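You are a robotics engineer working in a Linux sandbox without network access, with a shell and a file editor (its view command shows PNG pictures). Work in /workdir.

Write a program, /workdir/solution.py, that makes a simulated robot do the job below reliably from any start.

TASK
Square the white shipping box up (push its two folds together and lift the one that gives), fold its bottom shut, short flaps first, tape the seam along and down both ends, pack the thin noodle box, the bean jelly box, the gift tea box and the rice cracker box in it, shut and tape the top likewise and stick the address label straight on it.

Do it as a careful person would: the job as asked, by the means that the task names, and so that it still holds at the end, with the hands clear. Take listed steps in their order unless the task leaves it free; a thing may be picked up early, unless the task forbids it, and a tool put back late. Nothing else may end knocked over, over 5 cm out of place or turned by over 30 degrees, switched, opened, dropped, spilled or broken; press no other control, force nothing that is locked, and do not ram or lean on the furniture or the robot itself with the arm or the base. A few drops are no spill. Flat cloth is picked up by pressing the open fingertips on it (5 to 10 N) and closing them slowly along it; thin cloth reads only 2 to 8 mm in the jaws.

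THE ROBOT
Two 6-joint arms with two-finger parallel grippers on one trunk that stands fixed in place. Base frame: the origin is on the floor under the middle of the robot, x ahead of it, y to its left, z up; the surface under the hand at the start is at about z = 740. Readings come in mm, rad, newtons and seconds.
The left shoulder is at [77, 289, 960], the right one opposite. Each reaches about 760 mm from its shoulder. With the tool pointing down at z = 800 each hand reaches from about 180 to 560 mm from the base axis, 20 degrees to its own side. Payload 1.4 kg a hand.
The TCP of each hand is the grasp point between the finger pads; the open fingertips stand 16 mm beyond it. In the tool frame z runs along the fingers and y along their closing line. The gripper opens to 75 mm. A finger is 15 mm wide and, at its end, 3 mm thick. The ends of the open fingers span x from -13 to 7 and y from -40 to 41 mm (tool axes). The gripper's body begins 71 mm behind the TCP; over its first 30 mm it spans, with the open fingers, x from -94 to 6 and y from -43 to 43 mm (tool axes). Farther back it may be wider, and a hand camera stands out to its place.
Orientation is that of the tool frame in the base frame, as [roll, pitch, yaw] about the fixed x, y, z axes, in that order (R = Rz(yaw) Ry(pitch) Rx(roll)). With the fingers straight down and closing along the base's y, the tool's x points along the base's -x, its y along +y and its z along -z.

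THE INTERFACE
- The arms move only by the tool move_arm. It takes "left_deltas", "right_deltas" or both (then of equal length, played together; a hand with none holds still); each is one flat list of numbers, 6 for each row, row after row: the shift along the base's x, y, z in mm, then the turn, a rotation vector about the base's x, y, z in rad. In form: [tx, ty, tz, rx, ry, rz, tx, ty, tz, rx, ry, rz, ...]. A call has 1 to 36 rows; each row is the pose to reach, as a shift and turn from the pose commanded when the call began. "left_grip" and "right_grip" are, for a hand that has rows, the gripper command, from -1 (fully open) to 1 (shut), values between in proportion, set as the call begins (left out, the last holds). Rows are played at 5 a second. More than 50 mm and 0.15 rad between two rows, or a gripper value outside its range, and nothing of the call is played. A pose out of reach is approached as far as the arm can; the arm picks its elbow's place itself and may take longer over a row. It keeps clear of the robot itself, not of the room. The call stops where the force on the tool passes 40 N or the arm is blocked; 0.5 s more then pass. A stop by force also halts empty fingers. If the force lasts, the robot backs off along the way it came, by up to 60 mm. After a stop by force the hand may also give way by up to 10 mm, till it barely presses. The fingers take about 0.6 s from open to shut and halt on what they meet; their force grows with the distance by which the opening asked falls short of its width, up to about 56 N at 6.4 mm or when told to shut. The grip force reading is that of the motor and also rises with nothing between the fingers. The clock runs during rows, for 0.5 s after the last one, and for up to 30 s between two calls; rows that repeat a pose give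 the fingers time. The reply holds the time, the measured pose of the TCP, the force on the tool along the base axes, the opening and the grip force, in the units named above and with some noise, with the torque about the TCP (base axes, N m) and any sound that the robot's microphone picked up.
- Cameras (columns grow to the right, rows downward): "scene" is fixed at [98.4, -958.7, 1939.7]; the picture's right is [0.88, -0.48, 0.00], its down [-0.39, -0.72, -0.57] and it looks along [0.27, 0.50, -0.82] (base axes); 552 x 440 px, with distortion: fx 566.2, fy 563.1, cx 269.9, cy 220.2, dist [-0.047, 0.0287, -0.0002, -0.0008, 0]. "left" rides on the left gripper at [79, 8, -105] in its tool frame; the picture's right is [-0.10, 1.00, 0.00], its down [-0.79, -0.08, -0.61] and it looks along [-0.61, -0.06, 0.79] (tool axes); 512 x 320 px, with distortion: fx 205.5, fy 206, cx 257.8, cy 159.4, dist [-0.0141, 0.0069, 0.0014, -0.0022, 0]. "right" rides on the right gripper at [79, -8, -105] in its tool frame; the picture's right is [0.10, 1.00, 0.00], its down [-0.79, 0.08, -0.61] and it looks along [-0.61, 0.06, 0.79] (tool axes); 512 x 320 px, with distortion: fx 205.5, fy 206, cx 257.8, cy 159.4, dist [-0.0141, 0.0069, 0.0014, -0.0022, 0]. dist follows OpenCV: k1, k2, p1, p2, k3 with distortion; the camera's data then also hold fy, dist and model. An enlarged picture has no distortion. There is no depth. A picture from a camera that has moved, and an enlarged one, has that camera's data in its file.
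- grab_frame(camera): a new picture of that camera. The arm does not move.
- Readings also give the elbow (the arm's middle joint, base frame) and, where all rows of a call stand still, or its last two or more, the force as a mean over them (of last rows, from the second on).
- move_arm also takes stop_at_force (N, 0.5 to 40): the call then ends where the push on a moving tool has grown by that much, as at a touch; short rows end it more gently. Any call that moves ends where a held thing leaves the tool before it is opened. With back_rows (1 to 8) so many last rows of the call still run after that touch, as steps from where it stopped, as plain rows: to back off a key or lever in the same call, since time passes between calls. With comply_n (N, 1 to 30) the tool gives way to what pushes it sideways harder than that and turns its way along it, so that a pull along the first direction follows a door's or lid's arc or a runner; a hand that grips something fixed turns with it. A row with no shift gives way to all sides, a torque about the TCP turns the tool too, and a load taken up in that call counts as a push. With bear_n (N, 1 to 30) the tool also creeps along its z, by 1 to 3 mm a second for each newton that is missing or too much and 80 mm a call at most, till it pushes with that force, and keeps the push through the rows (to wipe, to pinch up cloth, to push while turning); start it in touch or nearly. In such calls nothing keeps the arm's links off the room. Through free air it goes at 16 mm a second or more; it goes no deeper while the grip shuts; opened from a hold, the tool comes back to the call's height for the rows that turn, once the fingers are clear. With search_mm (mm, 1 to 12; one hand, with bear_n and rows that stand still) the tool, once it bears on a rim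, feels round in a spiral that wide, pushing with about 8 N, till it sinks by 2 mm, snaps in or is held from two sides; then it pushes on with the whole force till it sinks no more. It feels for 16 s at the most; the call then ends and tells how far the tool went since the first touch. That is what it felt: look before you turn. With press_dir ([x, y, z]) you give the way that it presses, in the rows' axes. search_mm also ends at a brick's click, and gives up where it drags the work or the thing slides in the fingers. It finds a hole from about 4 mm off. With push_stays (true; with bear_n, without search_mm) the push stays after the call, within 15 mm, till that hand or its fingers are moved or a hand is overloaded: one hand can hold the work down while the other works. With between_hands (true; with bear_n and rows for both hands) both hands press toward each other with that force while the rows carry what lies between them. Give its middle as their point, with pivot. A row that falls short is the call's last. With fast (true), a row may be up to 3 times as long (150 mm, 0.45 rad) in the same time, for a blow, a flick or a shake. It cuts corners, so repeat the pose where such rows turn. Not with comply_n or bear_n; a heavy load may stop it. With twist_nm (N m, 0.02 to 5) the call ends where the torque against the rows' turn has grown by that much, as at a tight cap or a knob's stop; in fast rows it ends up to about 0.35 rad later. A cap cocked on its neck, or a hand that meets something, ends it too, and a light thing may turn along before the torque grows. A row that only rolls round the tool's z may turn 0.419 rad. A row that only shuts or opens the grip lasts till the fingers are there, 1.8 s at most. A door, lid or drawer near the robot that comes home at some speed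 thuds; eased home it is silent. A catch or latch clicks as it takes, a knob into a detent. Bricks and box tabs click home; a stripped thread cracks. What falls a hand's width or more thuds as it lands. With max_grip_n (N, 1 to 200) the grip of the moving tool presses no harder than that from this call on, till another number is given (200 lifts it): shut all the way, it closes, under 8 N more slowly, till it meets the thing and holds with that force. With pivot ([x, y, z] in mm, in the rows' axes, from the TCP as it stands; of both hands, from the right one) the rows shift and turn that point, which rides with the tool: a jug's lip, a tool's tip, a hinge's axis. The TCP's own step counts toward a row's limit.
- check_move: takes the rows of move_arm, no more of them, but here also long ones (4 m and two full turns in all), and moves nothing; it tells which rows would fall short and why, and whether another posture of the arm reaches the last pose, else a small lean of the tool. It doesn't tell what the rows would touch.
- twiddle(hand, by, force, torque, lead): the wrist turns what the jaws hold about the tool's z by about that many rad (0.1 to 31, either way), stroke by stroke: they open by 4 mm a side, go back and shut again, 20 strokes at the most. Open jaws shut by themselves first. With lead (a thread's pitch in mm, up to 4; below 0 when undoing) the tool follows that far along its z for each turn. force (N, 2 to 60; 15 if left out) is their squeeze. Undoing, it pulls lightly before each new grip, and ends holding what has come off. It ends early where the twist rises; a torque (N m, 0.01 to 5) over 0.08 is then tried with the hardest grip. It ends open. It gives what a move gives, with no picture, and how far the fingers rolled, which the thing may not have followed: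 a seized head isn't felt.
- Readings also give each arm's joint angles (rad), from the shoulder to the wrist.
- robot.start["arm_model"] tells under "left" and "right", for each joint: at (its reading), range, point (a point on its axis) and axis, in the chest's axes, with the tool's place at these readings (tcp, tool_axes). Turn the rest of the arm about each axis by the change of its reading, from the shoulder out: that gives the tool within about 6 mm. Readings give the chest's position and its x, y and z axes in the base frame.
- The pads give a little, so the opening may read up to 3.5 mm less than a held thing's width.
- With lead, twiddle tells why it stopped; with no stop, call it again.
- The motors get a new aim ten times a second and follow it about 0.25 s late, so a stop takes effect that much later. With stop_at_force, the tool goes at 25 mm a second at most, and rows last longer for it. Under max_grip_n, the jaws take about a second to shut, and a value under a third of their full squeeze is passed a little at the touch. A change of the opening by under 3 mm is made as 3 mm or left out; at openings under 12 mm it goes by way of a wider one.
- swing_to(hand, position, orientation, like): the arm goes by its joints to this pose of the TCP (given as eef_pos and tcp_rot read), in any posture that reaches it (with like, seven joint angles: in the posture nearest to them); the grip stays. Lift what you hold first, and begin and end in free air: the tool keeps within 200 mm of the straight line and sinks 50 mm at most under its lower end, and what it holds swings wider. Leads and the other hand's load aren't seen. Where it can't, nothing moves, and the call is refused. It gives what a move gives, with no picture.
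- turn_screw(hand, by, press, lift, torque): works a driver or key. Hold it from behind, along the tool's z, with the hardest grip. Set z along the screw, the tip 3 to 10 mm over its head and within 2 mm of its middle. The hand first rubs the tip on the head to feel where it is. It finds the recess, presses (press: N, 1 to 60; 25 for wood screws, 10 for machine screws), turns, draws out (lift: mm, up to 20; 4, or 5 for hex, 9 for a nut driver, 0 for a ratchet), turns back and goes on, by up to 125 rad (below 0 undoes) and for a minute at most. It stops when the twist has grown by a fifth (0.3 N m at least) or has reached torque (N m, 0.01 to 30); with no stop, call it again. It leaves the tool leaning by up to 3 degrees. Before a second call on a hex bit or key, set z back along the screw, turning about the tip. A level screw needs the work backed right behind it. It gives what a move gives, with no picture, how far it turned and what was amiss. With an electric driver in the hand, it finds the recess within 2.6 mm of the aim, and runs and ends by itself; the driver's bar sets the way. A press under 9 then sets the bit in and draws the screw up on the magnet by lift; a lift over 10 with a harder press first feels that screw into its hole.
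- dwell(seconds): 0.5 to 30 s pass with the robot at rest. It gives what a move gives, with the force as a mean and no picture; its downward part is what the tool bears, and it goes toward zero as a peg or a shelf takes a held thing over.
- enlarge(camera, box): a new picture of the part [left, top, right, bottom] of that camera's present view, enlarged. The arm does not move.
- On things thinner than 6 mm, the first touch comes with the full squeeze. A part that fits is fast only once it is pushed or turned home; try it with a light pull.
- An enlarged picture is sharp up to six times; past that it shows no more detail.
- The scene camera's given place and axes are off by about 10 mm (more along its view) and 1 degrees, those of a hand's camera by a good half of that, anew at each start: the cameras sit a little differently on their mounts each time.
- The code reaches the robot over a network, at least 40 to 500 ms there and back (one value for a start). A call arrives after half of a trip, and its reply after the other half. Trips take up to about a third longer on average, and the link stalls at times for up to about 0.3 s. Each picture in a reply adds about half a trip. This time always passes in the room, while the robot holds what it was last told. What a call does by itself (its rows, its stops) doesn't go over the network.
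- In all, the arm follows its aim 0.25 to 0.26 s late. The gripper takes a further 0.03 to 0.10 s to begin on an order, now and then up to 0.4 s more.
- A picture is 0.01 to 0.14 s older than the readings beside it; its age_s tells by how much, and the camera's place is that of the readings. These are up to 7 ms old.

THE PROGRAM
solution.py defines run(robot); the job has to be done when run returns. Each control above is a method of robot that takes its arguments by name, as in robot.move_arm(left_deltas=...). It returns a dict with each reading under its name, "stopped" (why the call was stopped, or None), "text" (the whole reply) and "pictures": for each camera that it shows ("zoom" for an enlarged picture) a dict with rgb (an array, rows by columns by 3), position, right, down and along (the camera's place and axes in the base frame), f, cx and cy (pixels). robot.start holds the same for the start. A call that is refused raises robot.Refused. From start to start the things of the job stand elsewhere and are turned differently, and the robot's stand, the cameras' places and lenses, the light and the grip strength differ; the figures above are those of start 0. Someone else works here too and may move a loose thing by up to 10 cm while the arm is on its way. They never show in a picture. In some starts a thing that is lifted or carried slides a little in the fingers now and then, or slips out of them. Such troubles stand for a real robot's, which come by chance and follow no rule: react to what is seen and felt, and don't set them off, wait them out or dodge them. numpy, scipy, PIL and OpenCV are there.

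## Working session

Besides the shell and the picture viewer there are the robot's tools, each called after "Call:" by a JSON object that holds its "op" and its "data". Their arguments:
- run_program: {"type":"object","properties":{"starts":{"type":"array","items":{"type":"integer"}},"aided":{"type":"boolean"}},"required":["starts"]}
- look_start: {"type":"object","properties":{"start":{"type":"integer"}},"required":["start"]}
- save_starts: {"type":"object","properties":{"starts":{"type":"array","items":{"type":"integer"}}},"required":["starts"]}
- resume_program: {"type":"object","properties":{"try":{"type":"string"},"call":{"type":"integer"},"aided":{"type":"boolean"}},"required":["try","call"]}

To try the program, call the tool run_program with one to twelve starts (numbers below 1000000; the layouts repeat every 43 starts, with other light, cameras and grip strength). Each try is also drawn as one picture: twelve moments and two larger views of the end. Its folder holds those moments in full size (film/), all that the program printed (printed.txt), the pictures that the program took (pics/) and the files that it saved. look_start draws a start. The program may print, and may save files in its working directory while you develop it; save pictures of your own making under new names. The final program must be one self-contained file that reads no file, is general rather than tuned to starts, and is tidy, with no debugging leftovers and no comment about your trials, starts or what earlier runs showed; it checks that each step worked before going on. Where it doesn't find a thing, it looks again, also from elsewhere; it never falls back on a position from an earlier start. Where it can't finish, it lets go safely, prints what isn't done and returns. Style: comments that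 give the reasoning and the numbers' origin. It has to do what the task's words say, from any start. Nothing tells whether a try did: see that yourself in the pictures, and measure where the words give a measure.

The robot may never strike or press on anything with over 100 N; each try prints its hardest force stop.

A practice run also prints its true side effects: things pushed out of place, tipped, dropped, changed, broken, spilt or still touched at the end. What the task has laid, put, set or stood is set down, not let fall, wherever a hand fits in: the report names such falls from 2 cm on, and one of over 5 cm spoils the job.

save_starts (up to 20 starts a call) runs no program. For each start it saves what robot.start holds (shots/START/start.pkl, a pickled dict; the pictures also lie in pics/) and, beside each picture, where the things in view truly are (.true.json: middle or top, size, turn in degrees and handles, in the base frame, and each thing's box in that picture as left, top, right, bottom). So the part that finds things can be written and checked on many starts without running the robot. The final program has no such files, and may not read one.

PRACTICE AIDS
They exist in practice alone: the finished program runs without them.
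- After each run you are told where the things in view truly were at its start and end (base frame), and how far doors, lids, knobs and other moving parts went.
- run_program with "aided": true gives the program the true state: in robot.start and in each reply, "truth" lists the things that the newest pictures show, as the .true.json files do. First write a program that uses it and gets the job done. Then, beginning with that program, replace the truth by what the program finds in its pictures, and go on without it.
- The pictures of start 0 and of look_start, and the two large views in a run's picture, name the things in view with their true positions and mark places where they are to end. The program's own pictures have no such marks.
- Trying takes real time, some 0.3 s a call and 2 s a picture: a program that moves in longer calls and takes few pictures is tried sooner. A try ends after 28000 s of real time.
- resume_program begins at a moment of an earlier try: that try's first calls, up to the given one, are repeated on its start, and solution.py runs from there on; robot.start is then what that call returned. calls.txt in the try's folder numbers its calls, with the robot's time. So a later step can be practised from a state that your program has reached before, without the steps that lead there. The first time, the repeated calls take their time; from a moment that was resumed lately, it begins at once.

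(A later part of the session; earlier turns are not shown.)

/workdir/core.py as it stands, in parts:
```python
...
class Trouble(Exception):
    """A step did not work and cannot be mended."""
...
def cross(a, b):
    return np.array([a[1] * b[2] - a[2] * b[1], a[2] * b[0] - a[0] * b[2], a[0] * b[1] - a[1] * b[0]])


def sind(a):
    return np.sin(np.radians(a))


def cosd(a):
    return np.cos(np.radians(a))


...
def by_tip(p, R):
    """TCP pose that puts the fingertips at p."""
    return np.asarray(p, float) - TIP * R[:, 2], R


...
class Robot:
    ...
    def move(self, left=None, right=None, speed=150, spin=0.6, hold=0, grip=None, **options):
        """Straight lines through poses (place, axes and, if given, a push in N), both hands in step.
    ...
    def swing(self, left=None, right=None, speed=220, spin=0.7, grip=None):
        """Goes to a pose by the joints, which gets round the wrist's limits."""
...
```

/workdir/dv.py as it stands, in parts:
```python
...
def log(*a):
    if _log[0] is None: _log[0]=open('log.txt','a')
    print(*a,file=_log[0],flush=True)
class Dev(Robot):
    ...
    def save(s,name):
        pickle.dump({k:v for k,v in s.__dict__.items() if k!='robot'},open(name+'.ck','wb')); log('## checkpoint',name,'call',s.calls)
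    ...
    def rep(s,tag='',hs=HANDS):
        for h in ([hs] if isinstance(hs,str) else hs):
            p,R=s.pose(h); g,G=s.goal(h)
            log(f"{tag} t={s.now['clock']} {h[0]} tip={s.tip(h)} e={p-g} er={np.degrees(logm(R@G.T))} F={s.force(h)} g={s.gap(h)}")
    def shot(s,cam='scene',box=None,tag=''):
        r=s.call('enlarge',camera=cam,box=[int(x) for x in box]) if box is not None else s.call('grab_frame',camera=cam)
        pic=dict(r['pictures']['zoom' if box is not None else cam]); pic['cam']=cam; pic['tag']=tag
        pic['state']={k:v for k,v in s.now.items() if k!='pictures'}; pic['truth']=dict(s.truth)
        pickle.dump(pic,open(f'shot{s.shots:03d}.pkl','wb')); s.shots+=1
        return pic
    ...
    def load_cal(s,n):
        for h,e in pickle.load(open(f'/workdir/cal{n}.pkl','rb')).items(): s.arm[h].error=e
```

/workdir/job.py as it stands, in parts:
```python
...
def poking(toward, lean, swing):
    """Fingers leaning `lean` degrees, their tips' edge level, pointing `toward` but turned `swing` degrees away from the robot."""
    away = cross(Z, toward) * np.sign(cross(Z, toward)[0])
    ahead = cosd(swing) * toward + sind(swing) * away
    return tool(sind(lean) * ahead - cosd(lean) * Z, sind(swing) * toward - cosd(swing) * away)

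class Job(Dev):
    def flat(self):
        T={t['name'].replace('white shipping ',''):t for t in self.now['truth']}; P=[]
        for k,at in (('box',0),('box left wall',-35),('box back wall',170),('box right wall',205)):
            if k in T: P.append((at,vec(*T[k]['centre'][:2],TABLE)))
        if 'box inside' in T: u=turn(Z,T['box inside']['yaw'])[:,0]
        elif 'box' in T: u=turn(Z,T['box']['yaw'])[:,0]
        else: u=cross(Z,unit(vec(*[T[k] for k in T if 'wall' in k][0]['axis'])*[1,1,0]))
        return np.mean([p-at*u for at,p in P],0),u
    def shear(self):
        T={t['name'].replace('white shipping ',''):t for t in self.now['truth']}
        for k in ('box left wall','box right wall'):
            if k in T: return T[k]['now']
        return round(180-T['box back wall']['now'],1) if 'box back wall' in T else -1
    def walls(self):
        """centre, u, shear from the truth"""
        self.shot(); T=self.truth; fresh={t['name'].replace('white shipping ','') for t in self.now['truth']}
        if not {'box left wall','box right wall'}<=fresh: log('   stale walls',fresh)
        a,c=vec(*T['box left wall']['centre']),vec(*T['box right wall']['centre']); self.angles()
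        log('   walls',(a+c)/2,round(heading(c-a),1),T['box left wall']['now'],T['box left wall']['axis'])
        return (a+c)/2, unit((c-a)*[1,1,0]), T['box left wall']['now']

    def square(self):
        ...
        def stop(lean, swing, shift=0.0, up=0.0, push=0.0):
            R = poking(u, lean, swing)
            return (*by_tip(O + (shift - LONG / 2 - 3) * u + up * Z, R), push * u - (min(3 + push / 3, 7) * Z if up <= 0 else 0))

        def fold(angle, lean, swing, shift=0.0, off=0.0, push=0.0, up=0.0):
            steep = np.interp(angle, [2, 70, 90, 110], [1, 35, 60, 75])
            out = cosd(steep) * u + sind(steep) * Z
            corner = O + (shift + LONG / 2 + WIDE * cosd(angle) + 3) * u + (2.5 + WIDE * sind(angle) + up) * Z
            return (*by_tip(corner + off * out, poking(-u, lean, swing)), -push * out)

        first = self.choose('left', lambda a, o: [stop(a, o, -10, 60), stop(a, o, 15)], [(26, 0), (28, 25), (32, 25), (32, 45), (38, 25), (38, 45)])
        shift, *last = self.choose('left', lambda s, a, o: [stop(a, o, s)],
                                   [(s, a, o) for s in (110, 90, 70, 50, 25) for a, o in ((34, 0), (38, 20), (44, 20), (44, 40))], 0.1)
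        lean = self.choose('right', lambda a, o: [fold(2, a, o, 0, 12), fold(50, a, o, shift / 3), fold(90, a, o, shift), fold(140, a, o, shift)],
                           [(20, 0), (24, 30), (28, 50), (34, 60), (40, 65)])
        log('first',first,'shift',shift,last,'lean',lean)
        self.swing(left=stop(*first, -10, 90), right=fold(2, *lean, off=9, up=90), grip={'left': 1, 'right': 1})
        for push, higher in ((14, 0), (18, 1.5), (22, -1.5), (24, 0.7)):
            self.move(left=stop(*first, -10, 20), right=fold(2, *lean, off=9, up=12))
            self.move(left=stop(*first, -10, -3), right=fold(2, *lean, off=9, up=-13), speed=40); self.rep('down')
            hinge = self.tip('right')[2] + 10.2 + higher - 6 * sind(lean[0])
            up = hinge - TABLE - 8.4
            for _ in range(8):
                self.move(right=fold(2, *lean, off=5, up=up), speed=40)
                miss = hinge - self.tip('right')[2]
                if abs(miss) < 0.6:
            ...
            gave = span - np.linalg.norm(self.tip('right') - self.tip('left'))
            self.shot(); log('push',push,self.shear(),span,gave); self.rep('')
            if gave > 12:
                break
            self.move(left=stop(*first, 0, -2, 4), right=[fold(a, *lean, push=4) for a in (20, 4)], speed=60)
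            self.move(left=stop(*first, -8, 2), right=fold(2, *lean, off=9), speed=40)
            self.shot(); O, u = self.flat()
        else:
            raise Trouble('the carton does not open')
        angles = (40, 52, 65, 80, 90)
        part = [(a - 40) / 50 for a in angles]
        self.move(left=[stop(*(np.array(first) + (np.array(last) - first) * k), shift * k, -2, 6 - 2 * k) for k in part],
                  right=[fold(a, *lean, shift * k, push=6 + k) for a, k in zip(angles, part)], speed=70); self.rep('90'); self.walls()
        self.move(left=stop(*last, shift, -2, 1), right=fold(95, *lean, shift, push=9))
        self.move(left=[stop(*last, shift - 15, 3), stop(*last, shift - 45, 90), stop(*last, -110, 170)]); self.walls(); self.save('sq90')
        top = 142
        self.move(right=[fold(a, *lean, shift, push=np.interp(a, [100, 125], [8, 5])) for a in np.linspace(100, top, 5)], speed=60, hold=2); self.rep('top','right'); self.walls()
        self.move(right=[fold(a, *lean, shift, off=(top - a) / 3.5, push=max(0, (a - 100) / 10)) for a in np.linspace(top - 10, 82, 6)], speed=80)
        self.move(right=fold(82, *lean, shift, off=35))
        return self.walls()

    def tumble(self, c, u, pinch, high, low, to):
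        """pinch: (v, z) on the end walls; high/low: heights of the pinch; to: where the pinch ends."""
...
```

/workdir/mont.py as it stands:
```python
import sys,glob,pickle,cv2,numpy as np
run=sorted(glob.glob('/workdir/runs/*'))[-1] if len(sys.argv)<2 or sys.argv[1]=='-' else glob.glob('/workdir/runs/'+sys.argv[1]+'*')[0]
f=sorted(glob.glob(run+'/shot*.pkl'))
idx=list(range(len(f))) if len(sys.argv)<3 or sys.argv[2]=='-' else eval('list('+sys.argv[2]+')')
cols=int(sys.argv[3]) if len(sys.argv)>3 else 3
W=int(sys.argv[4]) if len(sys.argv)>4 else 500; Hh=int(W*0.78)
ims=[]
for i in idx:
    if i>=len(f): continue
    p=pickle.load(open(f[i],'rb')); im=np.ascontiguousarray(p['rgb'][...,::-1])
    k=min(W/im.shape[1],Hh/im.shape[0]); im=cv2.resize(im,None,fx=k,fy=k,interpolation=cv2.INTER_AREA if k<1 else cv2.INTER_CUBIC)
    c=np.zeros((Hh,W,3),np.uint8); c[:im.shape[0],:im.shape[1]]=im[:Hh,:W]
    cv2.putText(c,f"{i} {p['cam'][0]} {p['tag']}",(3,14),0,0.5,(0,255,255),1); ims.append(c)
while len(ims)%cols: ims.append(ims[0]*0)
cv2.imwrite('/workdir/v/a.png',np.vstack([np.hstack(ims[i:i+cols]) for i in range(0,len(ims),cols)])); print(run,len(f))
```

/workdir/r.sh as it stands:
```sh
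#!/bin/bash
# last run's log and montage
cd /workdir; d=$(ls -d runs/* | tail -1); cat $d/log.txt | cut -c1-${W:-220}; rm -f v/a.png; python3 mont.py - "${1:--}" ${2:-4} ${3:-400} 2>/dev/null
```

View /workdir/runs/028_start0/film.png

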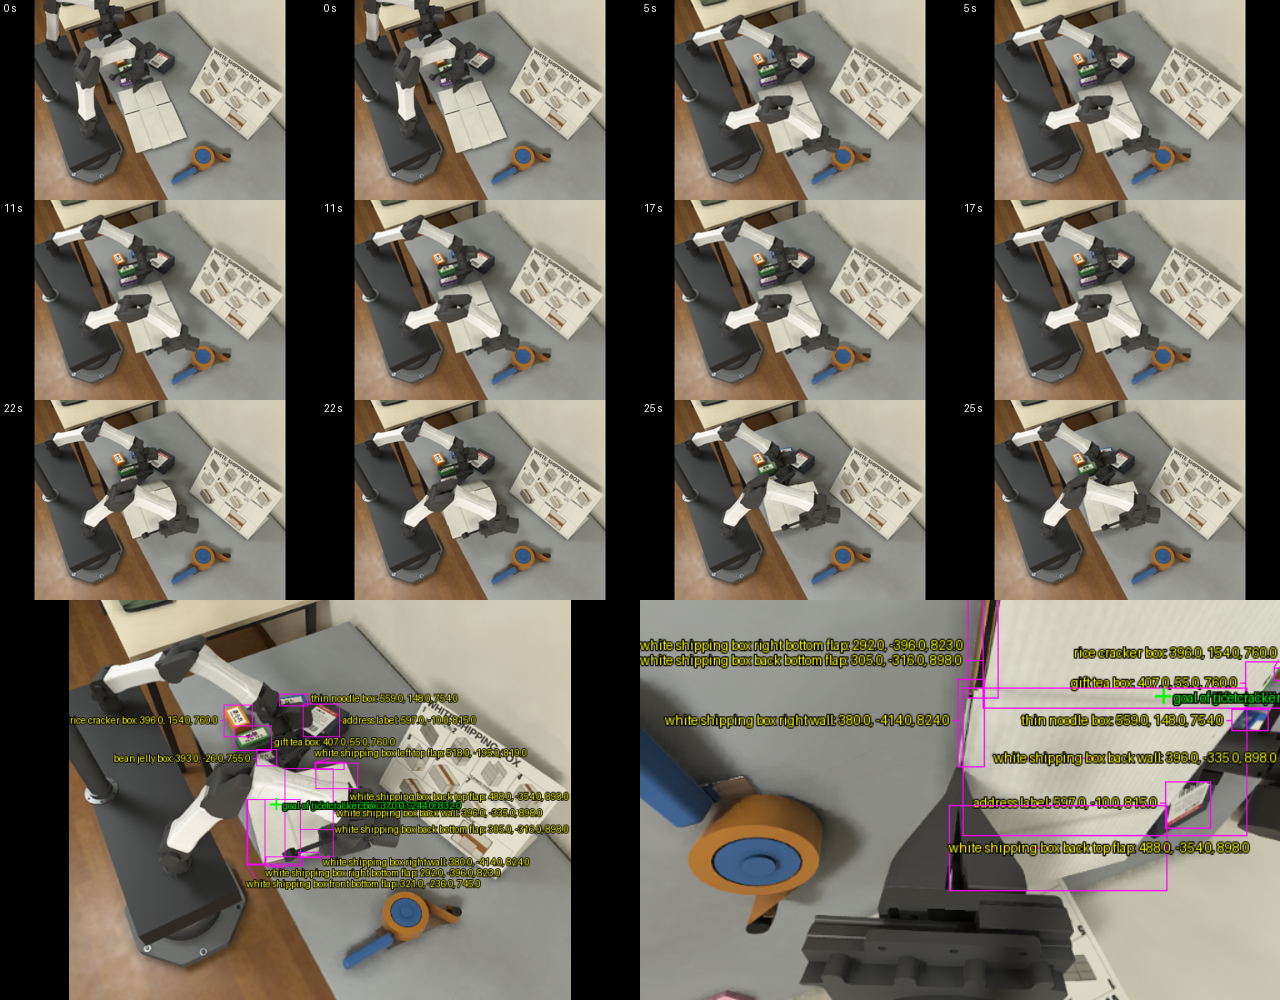

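```bash
cd /workdir && python3 layouts.py; python3 - <<'E'
import cv2,glob,numpy as np
ims=[cv2.imread(glob.glob(f'/workdir/shots/{n}/pics/*scene.png')[0]) for n in range(20)]
ims=[cv2.resize(i[40:440,100:552],(339,300),interpolation=cv2.INTER_AREA) for i in ims]
for n,i in enumerate(ims): cv2.putText(i,str(n),(3,20),0,0.7,(0,255,255),2)
cv2.imwrite('/workdir/v/a.png',np.vstack([np.hstack(ims[i:i+5]) for i in range(0,20,5)]))
E
```

```text
 0 O=[ 407. -203.] yaw=-99 A_r=531  feeder: gap 70 v=137; bean j: gap 31 v=-106; gift t: gap 102 v=-86;
 1 O=[440. -65.] yaw=-90 A_r=452  feeder: gap 35 v=102; gift t: gap 34 v=-15;
 2 O=[ 353. -236.] yaw=-79 A_r=498  bean j: gap 103 v=135;
 3 O=[ 363. -130.] yaw=-87 A_r=429  feeder: gap 42 v=138; bean j: gap 49 v=-107;
 4 O=[ 461. -236.] yaw=-78 A_r=563  gift t: gap 33 v=102; rice c: gap 54 v=-28;
 5 O=[ 431. -212.] yaw=-92 A_r=542  bean j: gap 42 v=38;
 6 O=[ 429. -125.] yaw=-85 A_r=471  feeder: gap 41 v=139; bean j: gap 46 v=96; gift t: gap 132 v=-44;
 7 O=[ 457. -307.] yaw=-68 A_r=608  bean j: gap 75 v=57;
 8 O=[ 447. -252.] yaw=-108 A_r=610  bean j: gap 47 v=-130; gift t: gap 111 v=-138;
 9 O=[ 408. -275.] yaw=-59 A_r=553  bean j: gap 52 v=139; gift t: gap 138 v=144;
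10 O=[ 349. -160.] yaw=-60 A_r=423  bean j: gap 11 v=134; gift t: gap 140 v=42;
11 O=[ 307. -112.] yaw=-90 A_r=382  bean j: gap 18 v=56; gift t: gap 83 v=-26;
12 O=[ 405. -116.] yaw=-90 A_r=455  feeder: gap 24 v=73; bean j: gap 22 v=-129; gift t: gap 137 v=-37;
13 O=[ 394. -205.] yaw=-109 A_r=541  feeder: gap 88 v=49; bean j: gap 41 v=-122; gift t: gap 99 v=-136;
14 O=[ 472. -244.] yaw=-72 A_r=571  bean j: gap 72 v=87; gift t: gap 119 v=119;
15 O=[ 366. -122.] yaw=-72 A_r=409  bean j: gap 46 v=132;
16 O=[476. -47.] yaw=-89 A_r=472  feeder: gap 34 v=141; bean j: gap 46 v=94; gift t: gap 107 v=53;
17 O=[ 440. -165.] yaw=-90 A_r=513  feeder: gap 35 v=102; bean j: gap 43 v=-119; gift t: gap 115 v=-21;
18 O=[419. -82.] yaw=-101 A_r=464  feeder: gap 36 v=81; bean j: gap 46 v=16;
19 O=[ 493. -170.] yaw=-84 A_r=547  feeder: gap 15 v=143; bean j: gap 45 v=49; gift t: gap 150 v=-144;
```

View /workdir/v/a.png

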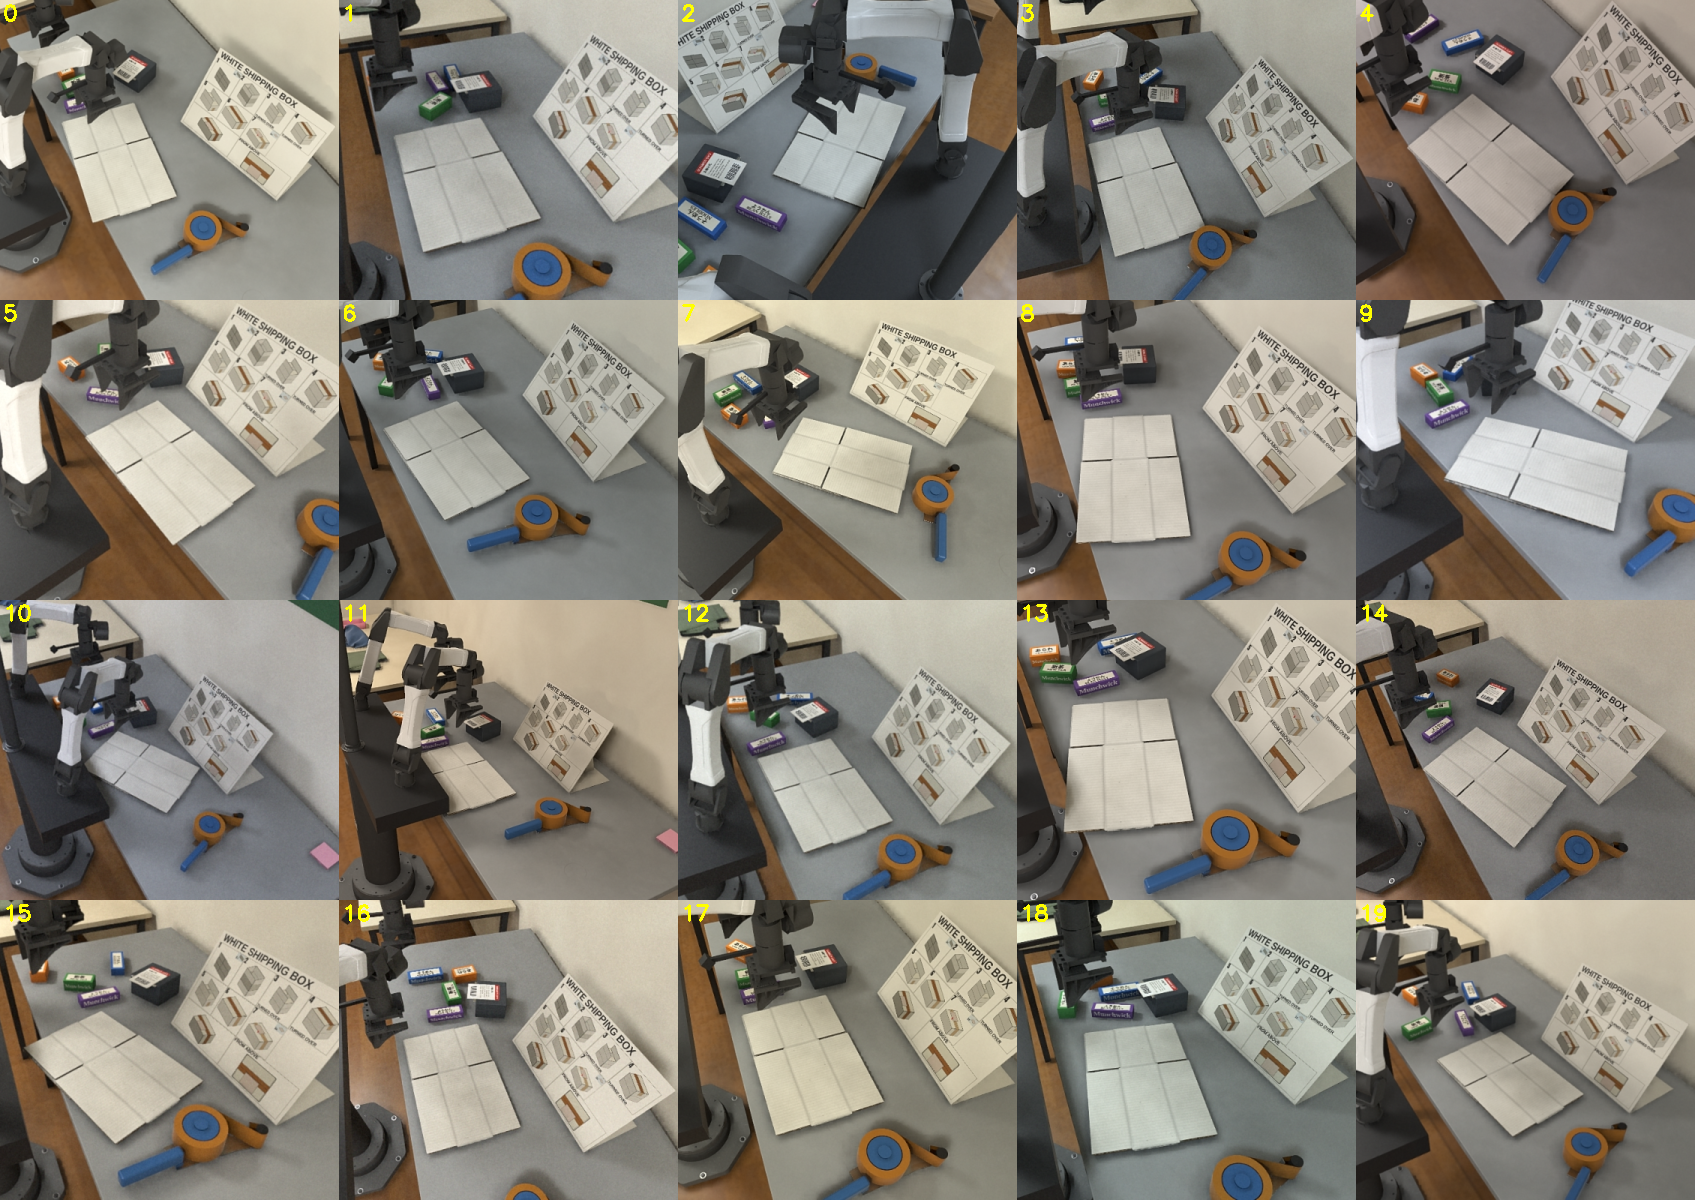

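```bash
cd /workdir
python3 - <<'E'
s=open('job.py').read()
i=s.index("        angles = (40, 52, 65, 80, 90)"); j=s.index("        top = 142")
new='''        self.move(left=stop(*first, 0, -2, 5), right=[fold(a, *lean, push=6) for a in (45, 58, 70, 82)], speed=70)
        self.move(left=[stop(*first, 0, 8, 4), stop(*last, shift, 12, 5)], right=[fold(82, *lean, push=5), fold(84, *lean, shift, push=5)], speed=60); self.rep('shifted'); self.walls()
        self.move(left=stop(*last, shift, 12, 1), right=fold(95, *lean, shift, push=9)); self.rep('90')
        self.move(left=[stop(*last, shift - 15, 15), stop(*last, shift - 45, 90), stop(*last, -110, 170)]); self.walls(); self.save('sq90')
'''
s=s[:i]+new+s[j:]
open('job.py','w').write(s)
E
```

```text
(no output)
```

Call:
{"op": "run_program", "data": {"starts": [0], "aided": true}}

```text
start 0: the program ran to its end; ended at 56 s after 35 calls; force stops 0; side effects: none; picture: runs/029_start0/film.png
truly, at the start (base frame, mm): white shipping box middle [407.0, -203.0, 742.0], turned -99.0 degrees; thin noodle box middle [559.0, 148.0, 754.0], turned -15.0 degrees; white shipping box inside top [363.0, -196.0, 828.0], turned -99.0 degrees; bean jelly box middle [393.0, -26.0, 755.0], turned -8.0 degrees; gift tea box middle [407.0, 55.0, 760.0], turned -1.0 degrees; rice cracker box middle [396.0, 154.0, 760.0], turned -90.0 degrees; address label middle [597.0, -10.0, 815.0], turned -67.0 degrees; white shipping box left bottom flap middle [324.0, -154.0, 749.0], turned to 0.0 degrees (shut 90.0, open 0.0); white shipping box front bottom flap middle [315.0, -188.0, 742.0], turned to 0.0 degrees (shut 90.0, open 0.0); white shipping box left wall middle [413.0, -168.0, 749.0], turned to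 2.0 degrees (shut 90.0, open 0.0); white shipping box back bottom flap middle [287.0, -355.0, 752.0], turned to 0.0 degrees (shut 90.0, open 0.0); white shipping box back wall middle [380.0, -371.0, 752.0], turned to 178.0 degrees (shut 90.0, open 0.0); white shipping box left top flap middle [502.0, -183.0, 749.0], turned to 0.0 degrees (shut 90.0, open 0.0); white shipping box front top flap middle [500.0, -218.0, 742.0], turned to 0.0 degrees (shut 90.0, open 0.0); white shipping box right bottom flap middle [285.0, -391.0, 745.0], turned to -0.0 degrees (shut 90.0, open 0.0); white shipping box right wall middle [374.0, -405.0, 745.0], turned to 2.0 degrees (shut 90.0, open 0.0)
truly, at the end (base frame, mm): white shipping box middle [387.0, -261.0, 742.0], turned -94.0 degrees; thin noodle box middle [559.0, 148.0, 754.0], turned -15.0 degrees; white shipping box inside top [342.0, -257.0, 829.0], turned -94.0 degrees; bean jelly box middle [393.0, -26.0, 755.0], turned -8.0 degrees; gift tea box middle [407.0, 55.0, 760.0], turned -1.0 degrees; rice cracker box middle [396.0, 154.0, 760.0], turned -90.0 degrees; address label middle [597.0, -10.0, 815.0], turned -67.0 degrees; white shipping box left wall middle [389.0, -226.0, 749.0], turned to 2.0 degrees (shut 90.0, open 0.0); white shipping box left bottom flap middle [300.0, -219.0, 749.0], turned to 0.0 degrees (shut 90.0, open 0.0); white shipping box right bottom flap middle [281.0, -458.0, 745.0], turned to -0.0 degrees (shut 90.0, open 0.0); white shipping box back bottom flap middle [280.0, -423.0, 752.0], turned to 0.1 degrees (shut 90.0, open 0.0); white shipping box back wall middle [374.0, -430.0, 752.0], turned to 178.0 degrees (shut 90.0, open 0.0); white shipping box front bottom flap middle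 [293.0, -254.0, 742.0], turned to -0.0 degrees (shut 90.0, open 0.0); white shipping box left top flap middle [479.0, -233.0, 749.0], turned to 0.0 degrees (shut 90.0, open 0.0); white shipping box back top flap middle [467.0, -437.0, 752.0], turned to 0.1 degrees (shut 90.0, open 0.0); white shipping box front top flap middle [480.0, -268.0, 742.0], turned to 0.0 degrees (shut 90.0, open 0.0)
truly, parts that move: white shipping box left bottom flap turns from 90 (shut) to 0 (open) degrees: 0 at the start, 0 to 0 on the way, 0 at the end; white shipping box front bottom flap turns from 90 (shut) to 0 (open) degrees: 0 at the start, 0 to 0 on the way, -0 at the end; white shipping box left wall turns from 90 (shut) to 0 (open) degrees: 2 at the start, 2 to 2 on the way, 2 at the end; white shipping box back bottom flap turns from 90 (shut) to 0 (open) degrees: 0 at the start, 0 to 0.1 on the way, 0.1 at the end; white shipping box back wall turns from 90 (shut) to 0 (open) degrees: 178 at the start, 178 to 178 on the way, 178 at the end; white shipping box left top flap turns from 90 (shut) to 0 (open) degrees: 0 at the start, 0 to 0 on the way, 0 at the end; white shipping box front top flap turns from 90 (shut) to 0 (open) degrees: 0 at the start, 0 to 0 on the way, 0 at the end; white shipping box right bottom flap turns from 90 (shut) to 0 (open) degrees: -0 at the start, -0 to -0 on the way, -0 at the end
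```

```bash
cd /workdir && ./r.sh
```

```text
first (26, 0) shift 110 [38, 20] lean (20, 0)
down t=5.5 l tip=[428.8 -73.6 743.8] e=[ 1.2 -2.1  6.7] er=[-0.5 -0.5  0.1] F=[-4.9  2.5  4.8] g=0.0
down t=5.5 r tip=[ 360.5 -502.6  740.7] e=[ 1.  -1.7  5.1] er=[-0.5 -0.1 -0.1] F=[-1.4  1.1  3.8] g=0.0
hinge 748.8155899010777 1 0.3864247843392832 3.366380979693645
touch t=9.4 l tip=[427.9 -80.9 739.4] e=[ 4.2 13.8  2.6] er=[1.6 0.4 0.7] F=[-4.4  6.4  5.3] g=0.0
touch t=9.4 r tip=[ 357.7 -498.6  748.4] e=[-2.4 -1.6 -3.5] er=[-0.1  0.3  0.1] F=[-0.3 -0.4 -1. ] g=0.0
push 14 2.0 403.0083175812836 112.03576753991706
 t=16.9 l tip=[ 400.1 -137.   741. ] e=[-24.6 -49.2   2.1] er=[-6.7 -0.6 -4.6] F=[-0.9  1.6  0.6] g=0.0
 t=16.9 r tip=[ 360.9 -404.3  849.1] e=[-4.1 54.1  0.4] er=[12.5  3.3 -1.2] F=[ 0.5 -1.  -1.7] g=0.0
shifted t=24.5 l tip=[ 398.9 -214.8  765.9] e=[ -8.9 -19.   13.2] er=[-4.1 -0.7 -2.2] F=[ 3.5 -2.9 -1.3] g=0.0
shifted t=24.5 r tip=[ 367.9 -442.1  906. ] e=[ 1.3 12.6 -5.9] er=[2.5 0.5 0.1] F=[-7.3  5.3 -1.5] g=0.0
   ang  backB=0 backW=178 frontB=-0 frontT=0 leftB=0 leftT=0 leftW=2 rightB=-0 rightW=2 ('box', [387.0, -261.0, 742.0], -94.0, 0)
   walls [ 380.  -345.5  747. ] -94.3 2.0 [-1.0, 0.08, 0.0]
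90 t=26.1 l tip=[ 405.2 -201.9  758.5] e=[-2.6 -6.7  6.2] er=[-1.5 -0.1 -0.7] F=[-3.8  3.2  1.5] g=0.0
90 t=26.1 r tip=[ 372.7 -413.7  896.8] e=[  1.3   8.8 -15.3] er=[2.4 1.5 0.4] F=[-2.9  1.2 -0.2] g=0.0
   stale walls {'rice cracker box', 'box back bottom flap', 'address label', 'thin noodle box', 'box', 'box back wall', 'box right top flap', 'box front bottom flap', 'box inside', 'label feeder', 'gift tea box', 'box ri
   ang  backB=0 backT=0 backW=178 frontB=-0 frontT=0 rightB=-0 rightT=-0 rightW=2 ('box', [387.0, -261.0, 742.0], -94.0, 0)
   walls [ 380.  -345.5  747. ] -94.3 2.0 [-1.0, 0.08, 0.0]
## checkpoint sq90 call 17
top t=33.7 r tip=[ 388.5 -305.3  840. ] e=[-1.6  0.3 -7.1] er=[-0.1  0.8  0.6] F=[-0.6 -0.4  0.8] g=0.0
   ang  backB=0 backT=0 backW=178 frontB=-0 frontT=0 leftB=0 leftT=0 leftW=2 rightW=2 ('box', [387.0, -261.0, 742.0], -94.0, 0)
   walls [ 380.  -345.5  747. ] -94.3 2.0 [-1.0, 0.08, 0.0]
   ang  backB=0 backT=0 backW=178 leftW=2 rightB=-0 rightT=-0 rightW=2 ('box', [387.0, -261.0, 742.0], -94.0, 0)
   walls [ 380.  -345.5  747. ] -94.3 2.0 [-1.0, 0.08, 0.0]
## checkpoint squared call 22
lean {'left': (38, 0), 'right': (38, 30)}
touch t=45.0 l tip=[ 357.9 -226.5  778. ] e=[2.1 0.9 2.9] er=[-0.3 -0.3 -0.1] F=[-4.8  5.3  1.1] g=0.0
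touch t=45.0 r tip=[ 336.6 -460.8  773.2] e=[-1.5 -2.2 -1.8] er=[0.  0.8 0.2] F=[ 1.2 -4.3 -2.5] g=0.0
pinch t=46.1 l tip=[ 353.2 -235.5  782. ] e=[ -3.  -13.7   6.6] er=[-2.5 -1.  -1. ] F=[ 2.7 -1.2 -1.2] g=0.0
pinch t=46.1 r tip=[ 331.4 -445.1  778.4] e=[-6.1 18.6  2.9] er=[ 4.6  1.7 -0. ] F=[-0.6  2.3  0.9] g=0.0
   stale walls {'rice cracker box', 'box back bottom flap', 'address label', 'thin noodle box', 'box left wall', 'box', 'box back wall', 'box front bottom flap', 'box left top flap', 'box right top flap', 'box inside', '
   ang  backB=0 backT=0 backW=178 frontB=-0 leftB=0 leftT=0 leftW=2 rightB=-0 rightT=-0 ('box', [387.0, -261.0, 742.0], -94.0, 0)
   walls [ 380.  -345.5  747. ] -94.3 2.0 [-1.0, 0.08, 0.0]
top t=51.0 l tip=[ 345.3 -233.7  930.3] e=[ -3.9 -12.2   6.8] er=[-3.  -1.1 -1.1] F=[-1.2  1.1 -1.1] g=0.0
top t=51.0 r tip=[ 326.4 -445.9  925.3] e=[-4.1 17.2  1.8] er=[4.9 1.7 0.2] F=[ 0.7  0.6 -0.4] g=0.0
   ang  backB=0 backT=0 backW=178 frontB=-0 leftB=0 leftT=0 leftW=2 rightB=-0 rightW=2 ('box', [387.0, -261.0, 742.0], -94.0, 0)
   walls [ 380.  -345.5  747. ] -94.3 2.0 [-1.0, 0.08, 0.0]
   stale walls {'rice cracker box', 'box back bottom flap', 'address label', 'thin noodle box', 'box left wall', 'box', 'box back wall', 'box front bottom flap', 'box left top flap', 'box right top flap', 'box inside', '
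   ang  backB=0 backT=0 backW=178 frontB=-0 leftB=0 leftT=0 leftW=2 rightB=-0 rightT=-0 ('box', [387.0, -261.0, 742.0], -94.0, 0)
   walls [ 380.  -345.5  747. ] -94.3 2.0 [-1.0, 0.08, 0.0]
   stale walls {'rice cracker box', 'box back bottom flap', 'address label', 'thin noodle box', 'box left wall', 'box', 'box back wall', 'box front bottom flap', 'box left top flap', 'box inside', 'gift tea box', 'box ri
   ang  backB=0 backT=0 backW=178 frontB=-0 frontT=0 leftB=0 leftT=0 leftW=2 rightB=-0 ('box', [387.0, -261.0, 742.0], -94.0, 0)
   walls [ 380.  -345.5  747. ] -94.3 2.0 [-1.0, 0.08, 0.0]
## checkpoint up call 35
/workdir/runs/029_start0 9
```

```bash
cd /workdir && cat > solution.py <<'E'
import sys; sys.path.insert(0,'/workdir')
from job import *
def run(robot):
    b=Job(robot); b.load_cal(0)
    first=True
    for kl,sl,kr,sr,h in ((26,0,20,0,7.7),(26,0,20,0,9.2),(26,0,20,0,10.5),(26,0,20,0,12),(32,25,20,0,9.2),(32,25,30,0,7.7),(32,25,28,50,9.2),(32,25,28,50,7),(38,45,28,50,10.5),(38,0,12,0,10.5)):
        O,u=b.flat(); Rb=np.c_[u,cross(Z,u),Z]
        RL=poking(u,kl,sl); RR=poking(-u,kr,sr)
        if first: b.swing(left=by_tip(O-132*u+80*Z,RL),right=by_tip(O+305*u+80*Z,RR),grip={'left':1,'right':1}); first=False
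        b.move(left=by_tip(O-133*u+15*Z,RL),right=by_tip(O+305*u+20*Z,RR))
        b.move(left=(*by_tip(O-132*u-2*Z,RL),-2*Z),right=by_tip(O+304*u-5*Z,RR),speed=40)
        z0=b.tip('right')[2]; up=z0-TABLE+h
        for _ in range(8):
            b.move(right=by_tip(O+302*u+up*Z,RR),speed=40); miss=z0+h-b.tip('right')[2]
            if abs(miss)<0.6: break
            up+=0.8*miss
        b.move(left=(*by_tip(O-(110-5*sind(sl))*u-2*Z,RL),-2*Z),speed=20); t0=(b.tip('left')-O)@Rb,b.tip('right')[2]-z0
        def both(F,lift,deep=0):
            d=cosd(lift)*u+sind(lift)*Z
            return dict(left=(*by_tip(O-(116-deep)*u-2*Z,RL),F*u-(2+F/5)*Z),right=(*by_tip(O-114*u+(414-deep)*d+up*Z,RR),-F*d))
        b.move(**both(5,0,0))
        out=[]
        for F in (8,10,12,15,18,22):
            w=[both(F,1.5),both(F,3)]
            b.move(left=[x['left'] for x in w],right=[x['right'] for x in w],speed=40,hold=1)
            b.shot('left'); a=b.shear(); out.append(f'{F}:{a}')
            if a>3 or np.linalg.norm(b.tip('left')-b.tip('right'))<385: break
        log((kl,sl,kr,sr,h),t0[0],round(t0[1],1),*out)
        b.move(**both(2,2)); b.move(**both(0,0,3),speed=60)
        b.move(left=by_tip(O-125*u+4*Z,RL)); b.move(right=by_tip(O+292*u+8*Z,RR),speed=30)
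        b.move(left=by_tip(O-131*u+40*Z,RL),right=by_tip(O+308*u+40*Z,RR)); b.shot()
E
```

```text
(no output)
```

Call:
{"op": "run_program", "data": {"starts": [0], "aided": true}}

```text
start 0: the program crashed; ended at 182 s after 150 calls; force stops 0; side effects: gift carton is still touched; gift carton left is still touched; picture: runs/030_start0/film.png
truly, at the start (base frame, mm): white shipping box middle [407.0, -203.0, 742.0], turned -99.0 degrees; thin noodle box middle [559.0, 148.0, 754.0], turned -15.0 degrees; white shipping box inside top [363.0, -196.0, 828.0], turned -99.0 degrees; bean jelly box middle [393.0, -26.0, 755.0], turned -8.0 degrees; gift tea box middle [407.0, 55.0, 760.0], turned -1.0 degrees; rice cracker box middle [396.0, 154.0, 760.0], turned -90.0 degrees; address label middle [597.0, -10.0, 815.0], turned -67.0 degrees; white shipping box left bottom flap middle [324.0, -154.0, 749.0], turned to 0.0 degrees (shut 90.0, open 0.0); white shipping box front bottom flap middle [315.0, -188.0, 742.0], turned to 0.0 degrees (shut 90.0, open 0.0); white shipping box left wall middle [413.0, -168.0, 749.0], turned to 2.0 degrees (shut 90.0, open 0.0); white shipping box back bottom flap middle [287.0, -355.0, 752.0], turned to 0.0 degrees (shut 90.0, open 0.0); white shipping box back wall middle [380.0, -371.0, 752.0], turned to 178.0 degrees (shut 90.0, open 0.0); white shipping box left top flap middle [502.0, -183.0, 749.0], turned to 0.0 degrees (shut 90.0, open 0.0); white shipping box front top flap middle [500.0, -218.0, 742.0], turned to 0.0 degrees (shut 90.0, open 0.0); white shipping box right bottom flap middle [285.0, -391.0, 745.0], turned to -0.0 degrees (shut 90.0, open 0.0); white shipping box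 right wall middle [374.0, -405.0, 745.0], turned to 2.0 degrees (shut 90.0, open 0.0)
truly, at the end (base frame, mm): white shipping box middle [344.0, -362.0, 742.0], turned -77.0 degrees; thin noodle box middle [559.0, 148.0, 754.0], turned -15.0 degrees; white shipping box inside top [301.0, -372.0, 828.0], turned -77.0 degrees; bean jelly box middle [393.0, -27.0, 755.0], turned -8.0 degrees; gift tea box middle [407.0, 55.0, 760.0], turned -1.0 degrees; rice cracker box middle [396.0, 154.0, 760.0], turned -90.0 degrees; address label middle [597.0, -10.0, 815.0], turned -67.0 degrees; white shipping box left wall middle [336.0, -328.0, 749.0], turned to 2.0 degrees (shut 90.0, open 0.0); blue tape gun middle [465.0, -679.0, 769.0], turned -8.0 degrees; white shipping box back wall middle [383.0, -527.0, 752.0], turned to 178.0 degrees (shut 90.0, open 0.0); white shipping box left top flap middle [424.0, -307.0, 749.0], turned to 0.1 degrees (shut 90.0, open 0.0); white shipping box back bottom flap middle [292.0, -549.0, 751.0], turned to 0.2 degrees (shut 90.0, open 0.0); white shipping box left bottom flap middle [249.0, -348.0, 749.0], turned to 0.1 degrees (shut 90.0, open 0.0); white shipping box back top flap middle [475.0, -506.0, 751.0], turned to 0.1 degrees (shut 90.0, open 0.0); white shipping box front top flap middle [436.0, -340.0, 742.0], turned to 0.1 degrees (shut 90.0, open 0.0); white shipping box front bottom flap middle [253.0, -383.0, 742.0], turned to 0.1 degrees (shut 90.0, open 0.0)
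truly, parts that move: white shipping box left bottom flap turns from 90 (shut) to 0 (open) degrees: 0 at the start, 0 to 0.1 on the way, 0.1 at the end; white shipping box front bottom flap turns from 90 (shut) to 0 (open) degrees: 0 at the start, 0 to 0.1 on the way, 0.1 at the end; white shipping box left wall turns from 90 (shut) to 0 (open) degrees: 2 at the start, 2 to 7.9 on the way, 2 at the end; white shipping box back bottom flap turns from 90 (shut) to 0 (open) degrees: 0 at the start, 0 to 0.2 on the way, 0.2 at the end; white shipping box back wall turns from 90 (shut) to 0 (open) degrees: 178 at the start, 172.1 to 178 on the way, 178 at the end; white shipping box left top flap turns from 90 (shut) to 0 (open) degrees: 0 at the start, 0 to 0.1 on the way, 0.1 at the end; white shipping box front top flap turns from 90 (shut) to 0 (open) degrees: 0 at the start, 0 to 0.2 on the way, 0.1 at the end; white shipping box right bottom flap turns from 90 (shut) to 0 (open) degrees: -0 at the start, -0 to -0 on the way, 0 at the end
Traceback (most recent call last):
  File "solution.py", line 25, in run
    b.move(left=[x['left'] for x in w],right=[x['right'] for x in w],speed=40,hold=1)
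    ~~~~~~^^^^^^^^^^^^^^^^^^^^^^^^^^^^^^^^^^^^^^^^^^^^^^^^^^^^^^^^^^^^^^^^^^^^^^^^^^^
  File "/workdir/core.py", line 295, in move
    q = self.reach(h, between(w[k], w[k + 1], s), tracks[h][-1][0])
  File "/workdir/core.py", line 255, in reach
    raise Trouble(f'the {h} hand cannot reach {np.round(pose[0])} ({room:.2f}, {np.round(q, 2).tolist()})')
core.Trouble: the right hand cannot reach [ 394. -646.  816.] (-0.15, [-0.95, 1.54, -0.02, 1.69, 1.14, -0.22])
```

```bash
cd /workdir && cat $(ls -d runs/* | tail -1)/log.txt | cut -c1-260
```

```text
(26, 0, 20, 0, 7.7) [-120.5    1.4    0.5] 8.1 8:2.0 10:2.0 12:2.0 15:7.5
(26, 0, 20, 0, 9.2) [-117.3   -0.4   -0.2] 9.0 8:2.0 10:2.0 12:6.6
(26, 0, 20, 0, 10.5) [-125.4    0.5    0.3] 10.7 8:2.0
(26, 0, 20, 0, 12) [-124.3    1.2   -0. ] 11.4 8:2.0
(32, 25, 20, 0, 9.2) [-125.4    1.4   -0.4] 8.7 8:2.0 10:2.0 12:7.9
(32, 25, 30, 0, 7.7) [-123.1   -0.2   -0. ] 8.1 8:2.0 10:2.0 12:2.1 15:5.4
(32, 25, 28, 50, 9.2) [-124.3    1.2   -1. ] 9.8 8:2.0
(32, 25, 28, 50, 7) [-124.3    1.4   -0.7] 6.5 8:2.0
```

```bash
cd /workdir
python3 - <<'E'
s=open('job.py').read()
i=s.index("        for push, higher in ((14, 0)"); j=s.index("        else:\n            raise Trouble('the carton does not open')")
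new='''        span = lambda: np.linalg.norm(self.tip('right') - self.tip('left'))
        for higher in (8.6, 7.8, 9.2, 8.4):
            self.move(left=stop(*first, -10, 20), right=fold(2, *lean, off=9, up=12))
            self.move(left=stop(*first, -10, -1), right=fold(2, *lean, off=9, up=-13), speed=40); self.rep('down')
            hinge = self.tip('right')[2] + higher
            up = hinge - TABLE - 8.4
            for _ in range(8):
                self.move(right=fold(2, *lean, off=6, up=up), speed=40)
                miss = hinge - self.tip('right')[2]
                if abs(miss) < 0.5:
                    break
                up += 0.8 * miss
            log('hinge',hinge,_,miss,up)
            self.move(left=stop(*first, 14, -1), speed=20); self.rep('touch')
            O = O + 5 * u
            self.move(left=stop(*first, 0, -1, 5), right=fold(2, *lean, push=5, up=up))
            self.move(left=stop(*first, 0, -1, 11), right=fold(5, *lean, push=11), hold=1)
            flat = span(); gave = 0
            if flat > 390:
                self.move(left=[stop(*first, 0, -1, p) for p in (22, 22, 22, 11, 11)],
                          right=[fold(a, *lean, push=p) for a, p in ((7, 22), (17, 22), (17, 22), (20, 11), (36, 11))], speed=50, hold=1)
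                gave = flat - span()
            self.shot(); log('push',self.shear(),flat,gave); self.rep('')
            if 10 < gave < 35:
                break
            self.move(left=stop(*first, 0, -2, 3), right=fold(20, *lean, push=3), speed=60)
            self.move(left=stop(*first, -8, 30), right=fold(15, *lean, off=30), speed=40)
            self.shot(); O, u = self.flat()
'''
s=s[:i]+new+s[j:]
s=s.replace("[(26, 0), (28, 25), (32, 25), (32, 45), (38, 25), (38, 45)]","[(28, 20), (32, 25), (32, 45), (38, 25), (38, 45)]").replace("min(3 + push / 3, 7)","(2 + push / 5)")
open('job.py','w').write(s)
E
cat > solution.py <<'E'
import sys; sys.path.insert(0,'/workdir')
from job import *
def run(robot):
    b=Job(robot); b.load_cal(0)
    c,u,a=b.square(); b.save('squared')
    if a<70: return
    v=cross(Z,u)
    b.tumble(c,u,(-33,35),183,168,c-40*v); b.save('up')
E
```

```text
(no output)
```

Call:
{"op": "run_program", "data": {"starts": [0], "aided": true}}

```text
start 0: the program crashed; ended at 75 s after 56 calls; force stops 0; side effects: none; picture: runs/031_start0/film.png
truly, at the start (base frame, mm): white shipping box middle [407.0, -203.0, 742.0], turned -99.0 degrees; thin noodle box middle [559.0, 148.0, 754.0], turned -15.0 degrees; white shipping box inside top [363.0, -196.0, 828.0], turned -99.0 degrees; bean jelly box middle [393.0, -26.0, 755.0], turned -8.0 degrees; gift tea box middle [407.0, 55.0, 760.0], turned -1.0 degrees; rice cracker box middle [396.0, 154.0, 760.0], turned -90.0 degrees; address label middle [597.0, -10.0, 815.0], turned -67.0 degrees; white shipping box left bottom flap middle [324.0, -154.0, 749.0], turned to 0.0 degrees (shut 90.0, open 0.0); white shipping box front bottom flap middle [315.0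, -188.0, 742.0], turned to 0.0 degrees (shut 90.0, open 0.0); white shipping box left wall middle [413.0, -168.0, 749.0], turned to 2.0 degrees (shut 90.0, open 0.0); white shipping box back bottom flap middle [287.0, -355.0, 752.0], turned to 0.0 degrees (shut 90.0, open 0.0); white shipping box back wall middle [380.0, -371.0, 752.0], turned to 178.0 degrees (shut 90.0, open 0.0); white shipping box left top flap middle [502.0, -183.0, 749.0], turned to 0.0 degrees (shut 90.0, open 0.0); white shipping box front top flap middle [500.0, -218.0, 742.0], turned to 0.0 degrees (shut 90.0, open 0.0); white shipping box right bottom flap middle [285.0, -391.0, 745.0], turned to -0.0 degrees (shut 90.0, open 0.0); white shipping box right wall middle [374.0, -405.0, 745.0], turned to 2.0 degrees (shut 90.0, open 0.0)
truly, at the end (base frame, mm): white shipping box middle [420.0, -157.0, 742.0], turned -99.0 degrees; thin noodle box middle [559.0, 148.0, 754.0], turned -15.0 degrees; white shipping box inside top [376.0, -150.0, 828.0], turned -99.0 degrees; bean jelly box middle [391.0, -8.0, 755.0], turned -5.0 degrees; gift tea box middle [407.0, 55.0, 760.0], turned -1.0 degrees; rice cracker box middle [396.0, 154.0, 760.0], turned -90.0 degrees; address label middle [597.0, -10.0, 815.0], turned -67.0 degrees; white shipping box left wall middle [425.0, -122.0, 749.0], turned to 2.0 degrees (shut 90.0, open 0.0); white shipping box left top flap middle [514.0, -136.0, 749.0], turned to 0.0 degrees (shut 90.0, open 0.0); white shipping box left bottom flap middle [336.0, -108.0, 749.0], turned to 0.0 degrees (shut 90.0, open 0.0); white shipping box right wall middle [388.0, -360.0, 745.0], turned to 2.0 degrees (shut 90.0, open 0.0); white shipping box front top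 flap middle [512.0, -172.0, 742.0], turned to 0.0 degrees (shut 90.0, open 0.0); white shipping box front bottom flap middle [327.0, -142.0, 742.0], turned to 0.0 degrees (shut 90.0, open 0.0); white shipping box right bottom flap middle [299.0, -345.0, 745.0], turned to -0.0 degrees (shut 90.0, open 0.0); white shipping box back wall middle [393.0, -325.0, 752.0], turned to 178.0 degrees (shut 90.0, open 0.0); label feeder middle [621.0, 0.0, 777.0], turned -67.0 degrees
truly, parts that move: white shipping box left bottom flap turns from 90 (shut) to 0 (open) degrees: 0 at the start, 0 to 0 on the way, 0 at the end; white shipping box front bottom flap turns from 90 (shut) to 0 (open) degrees: 0 at the start, 0 to 0 on the way, 0 at the end; white shipping box left wall turns from 90 (shut) to 0 (open) degrees: 2 at the start, 2 to 2 on the way, 2 at the end; white shipping box back bottom flap turns from 90 (shut) to 0 (open) degrees: 0 at the start, 0 to 0 on the way, 0 at the end; white shipping box back wall turns from 90 (shut) to 0 (open) degrees: 178 at the start, 178 to 178 on the way, 178 at the end; white shipping box left top flap turns from 90 (shut) to 0 (open) degrees: 0 at the start, 0 to 0 on the way, 0 at the end; white shipping box front top flap turns from 90 (shut) to 0 (open) degrees: 0 at the start, 0 to 0 on the way, 0 at the end; white shipping box right bottom flap turns from 90 (shut) to 0 (open) degrees: -0 at the start, -0 to -0 on the way, -0 at the end
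Traceback (most recent call last):
  File "solution.py", line 5, in run
    c,u,a=b.square(); b.save('squared')
          ~~~~~~~~^^
  File "/workdir/job.py", line 87, in square
    raise Trouble('the carton does not open')
core.Trouble: the carton does not open
```

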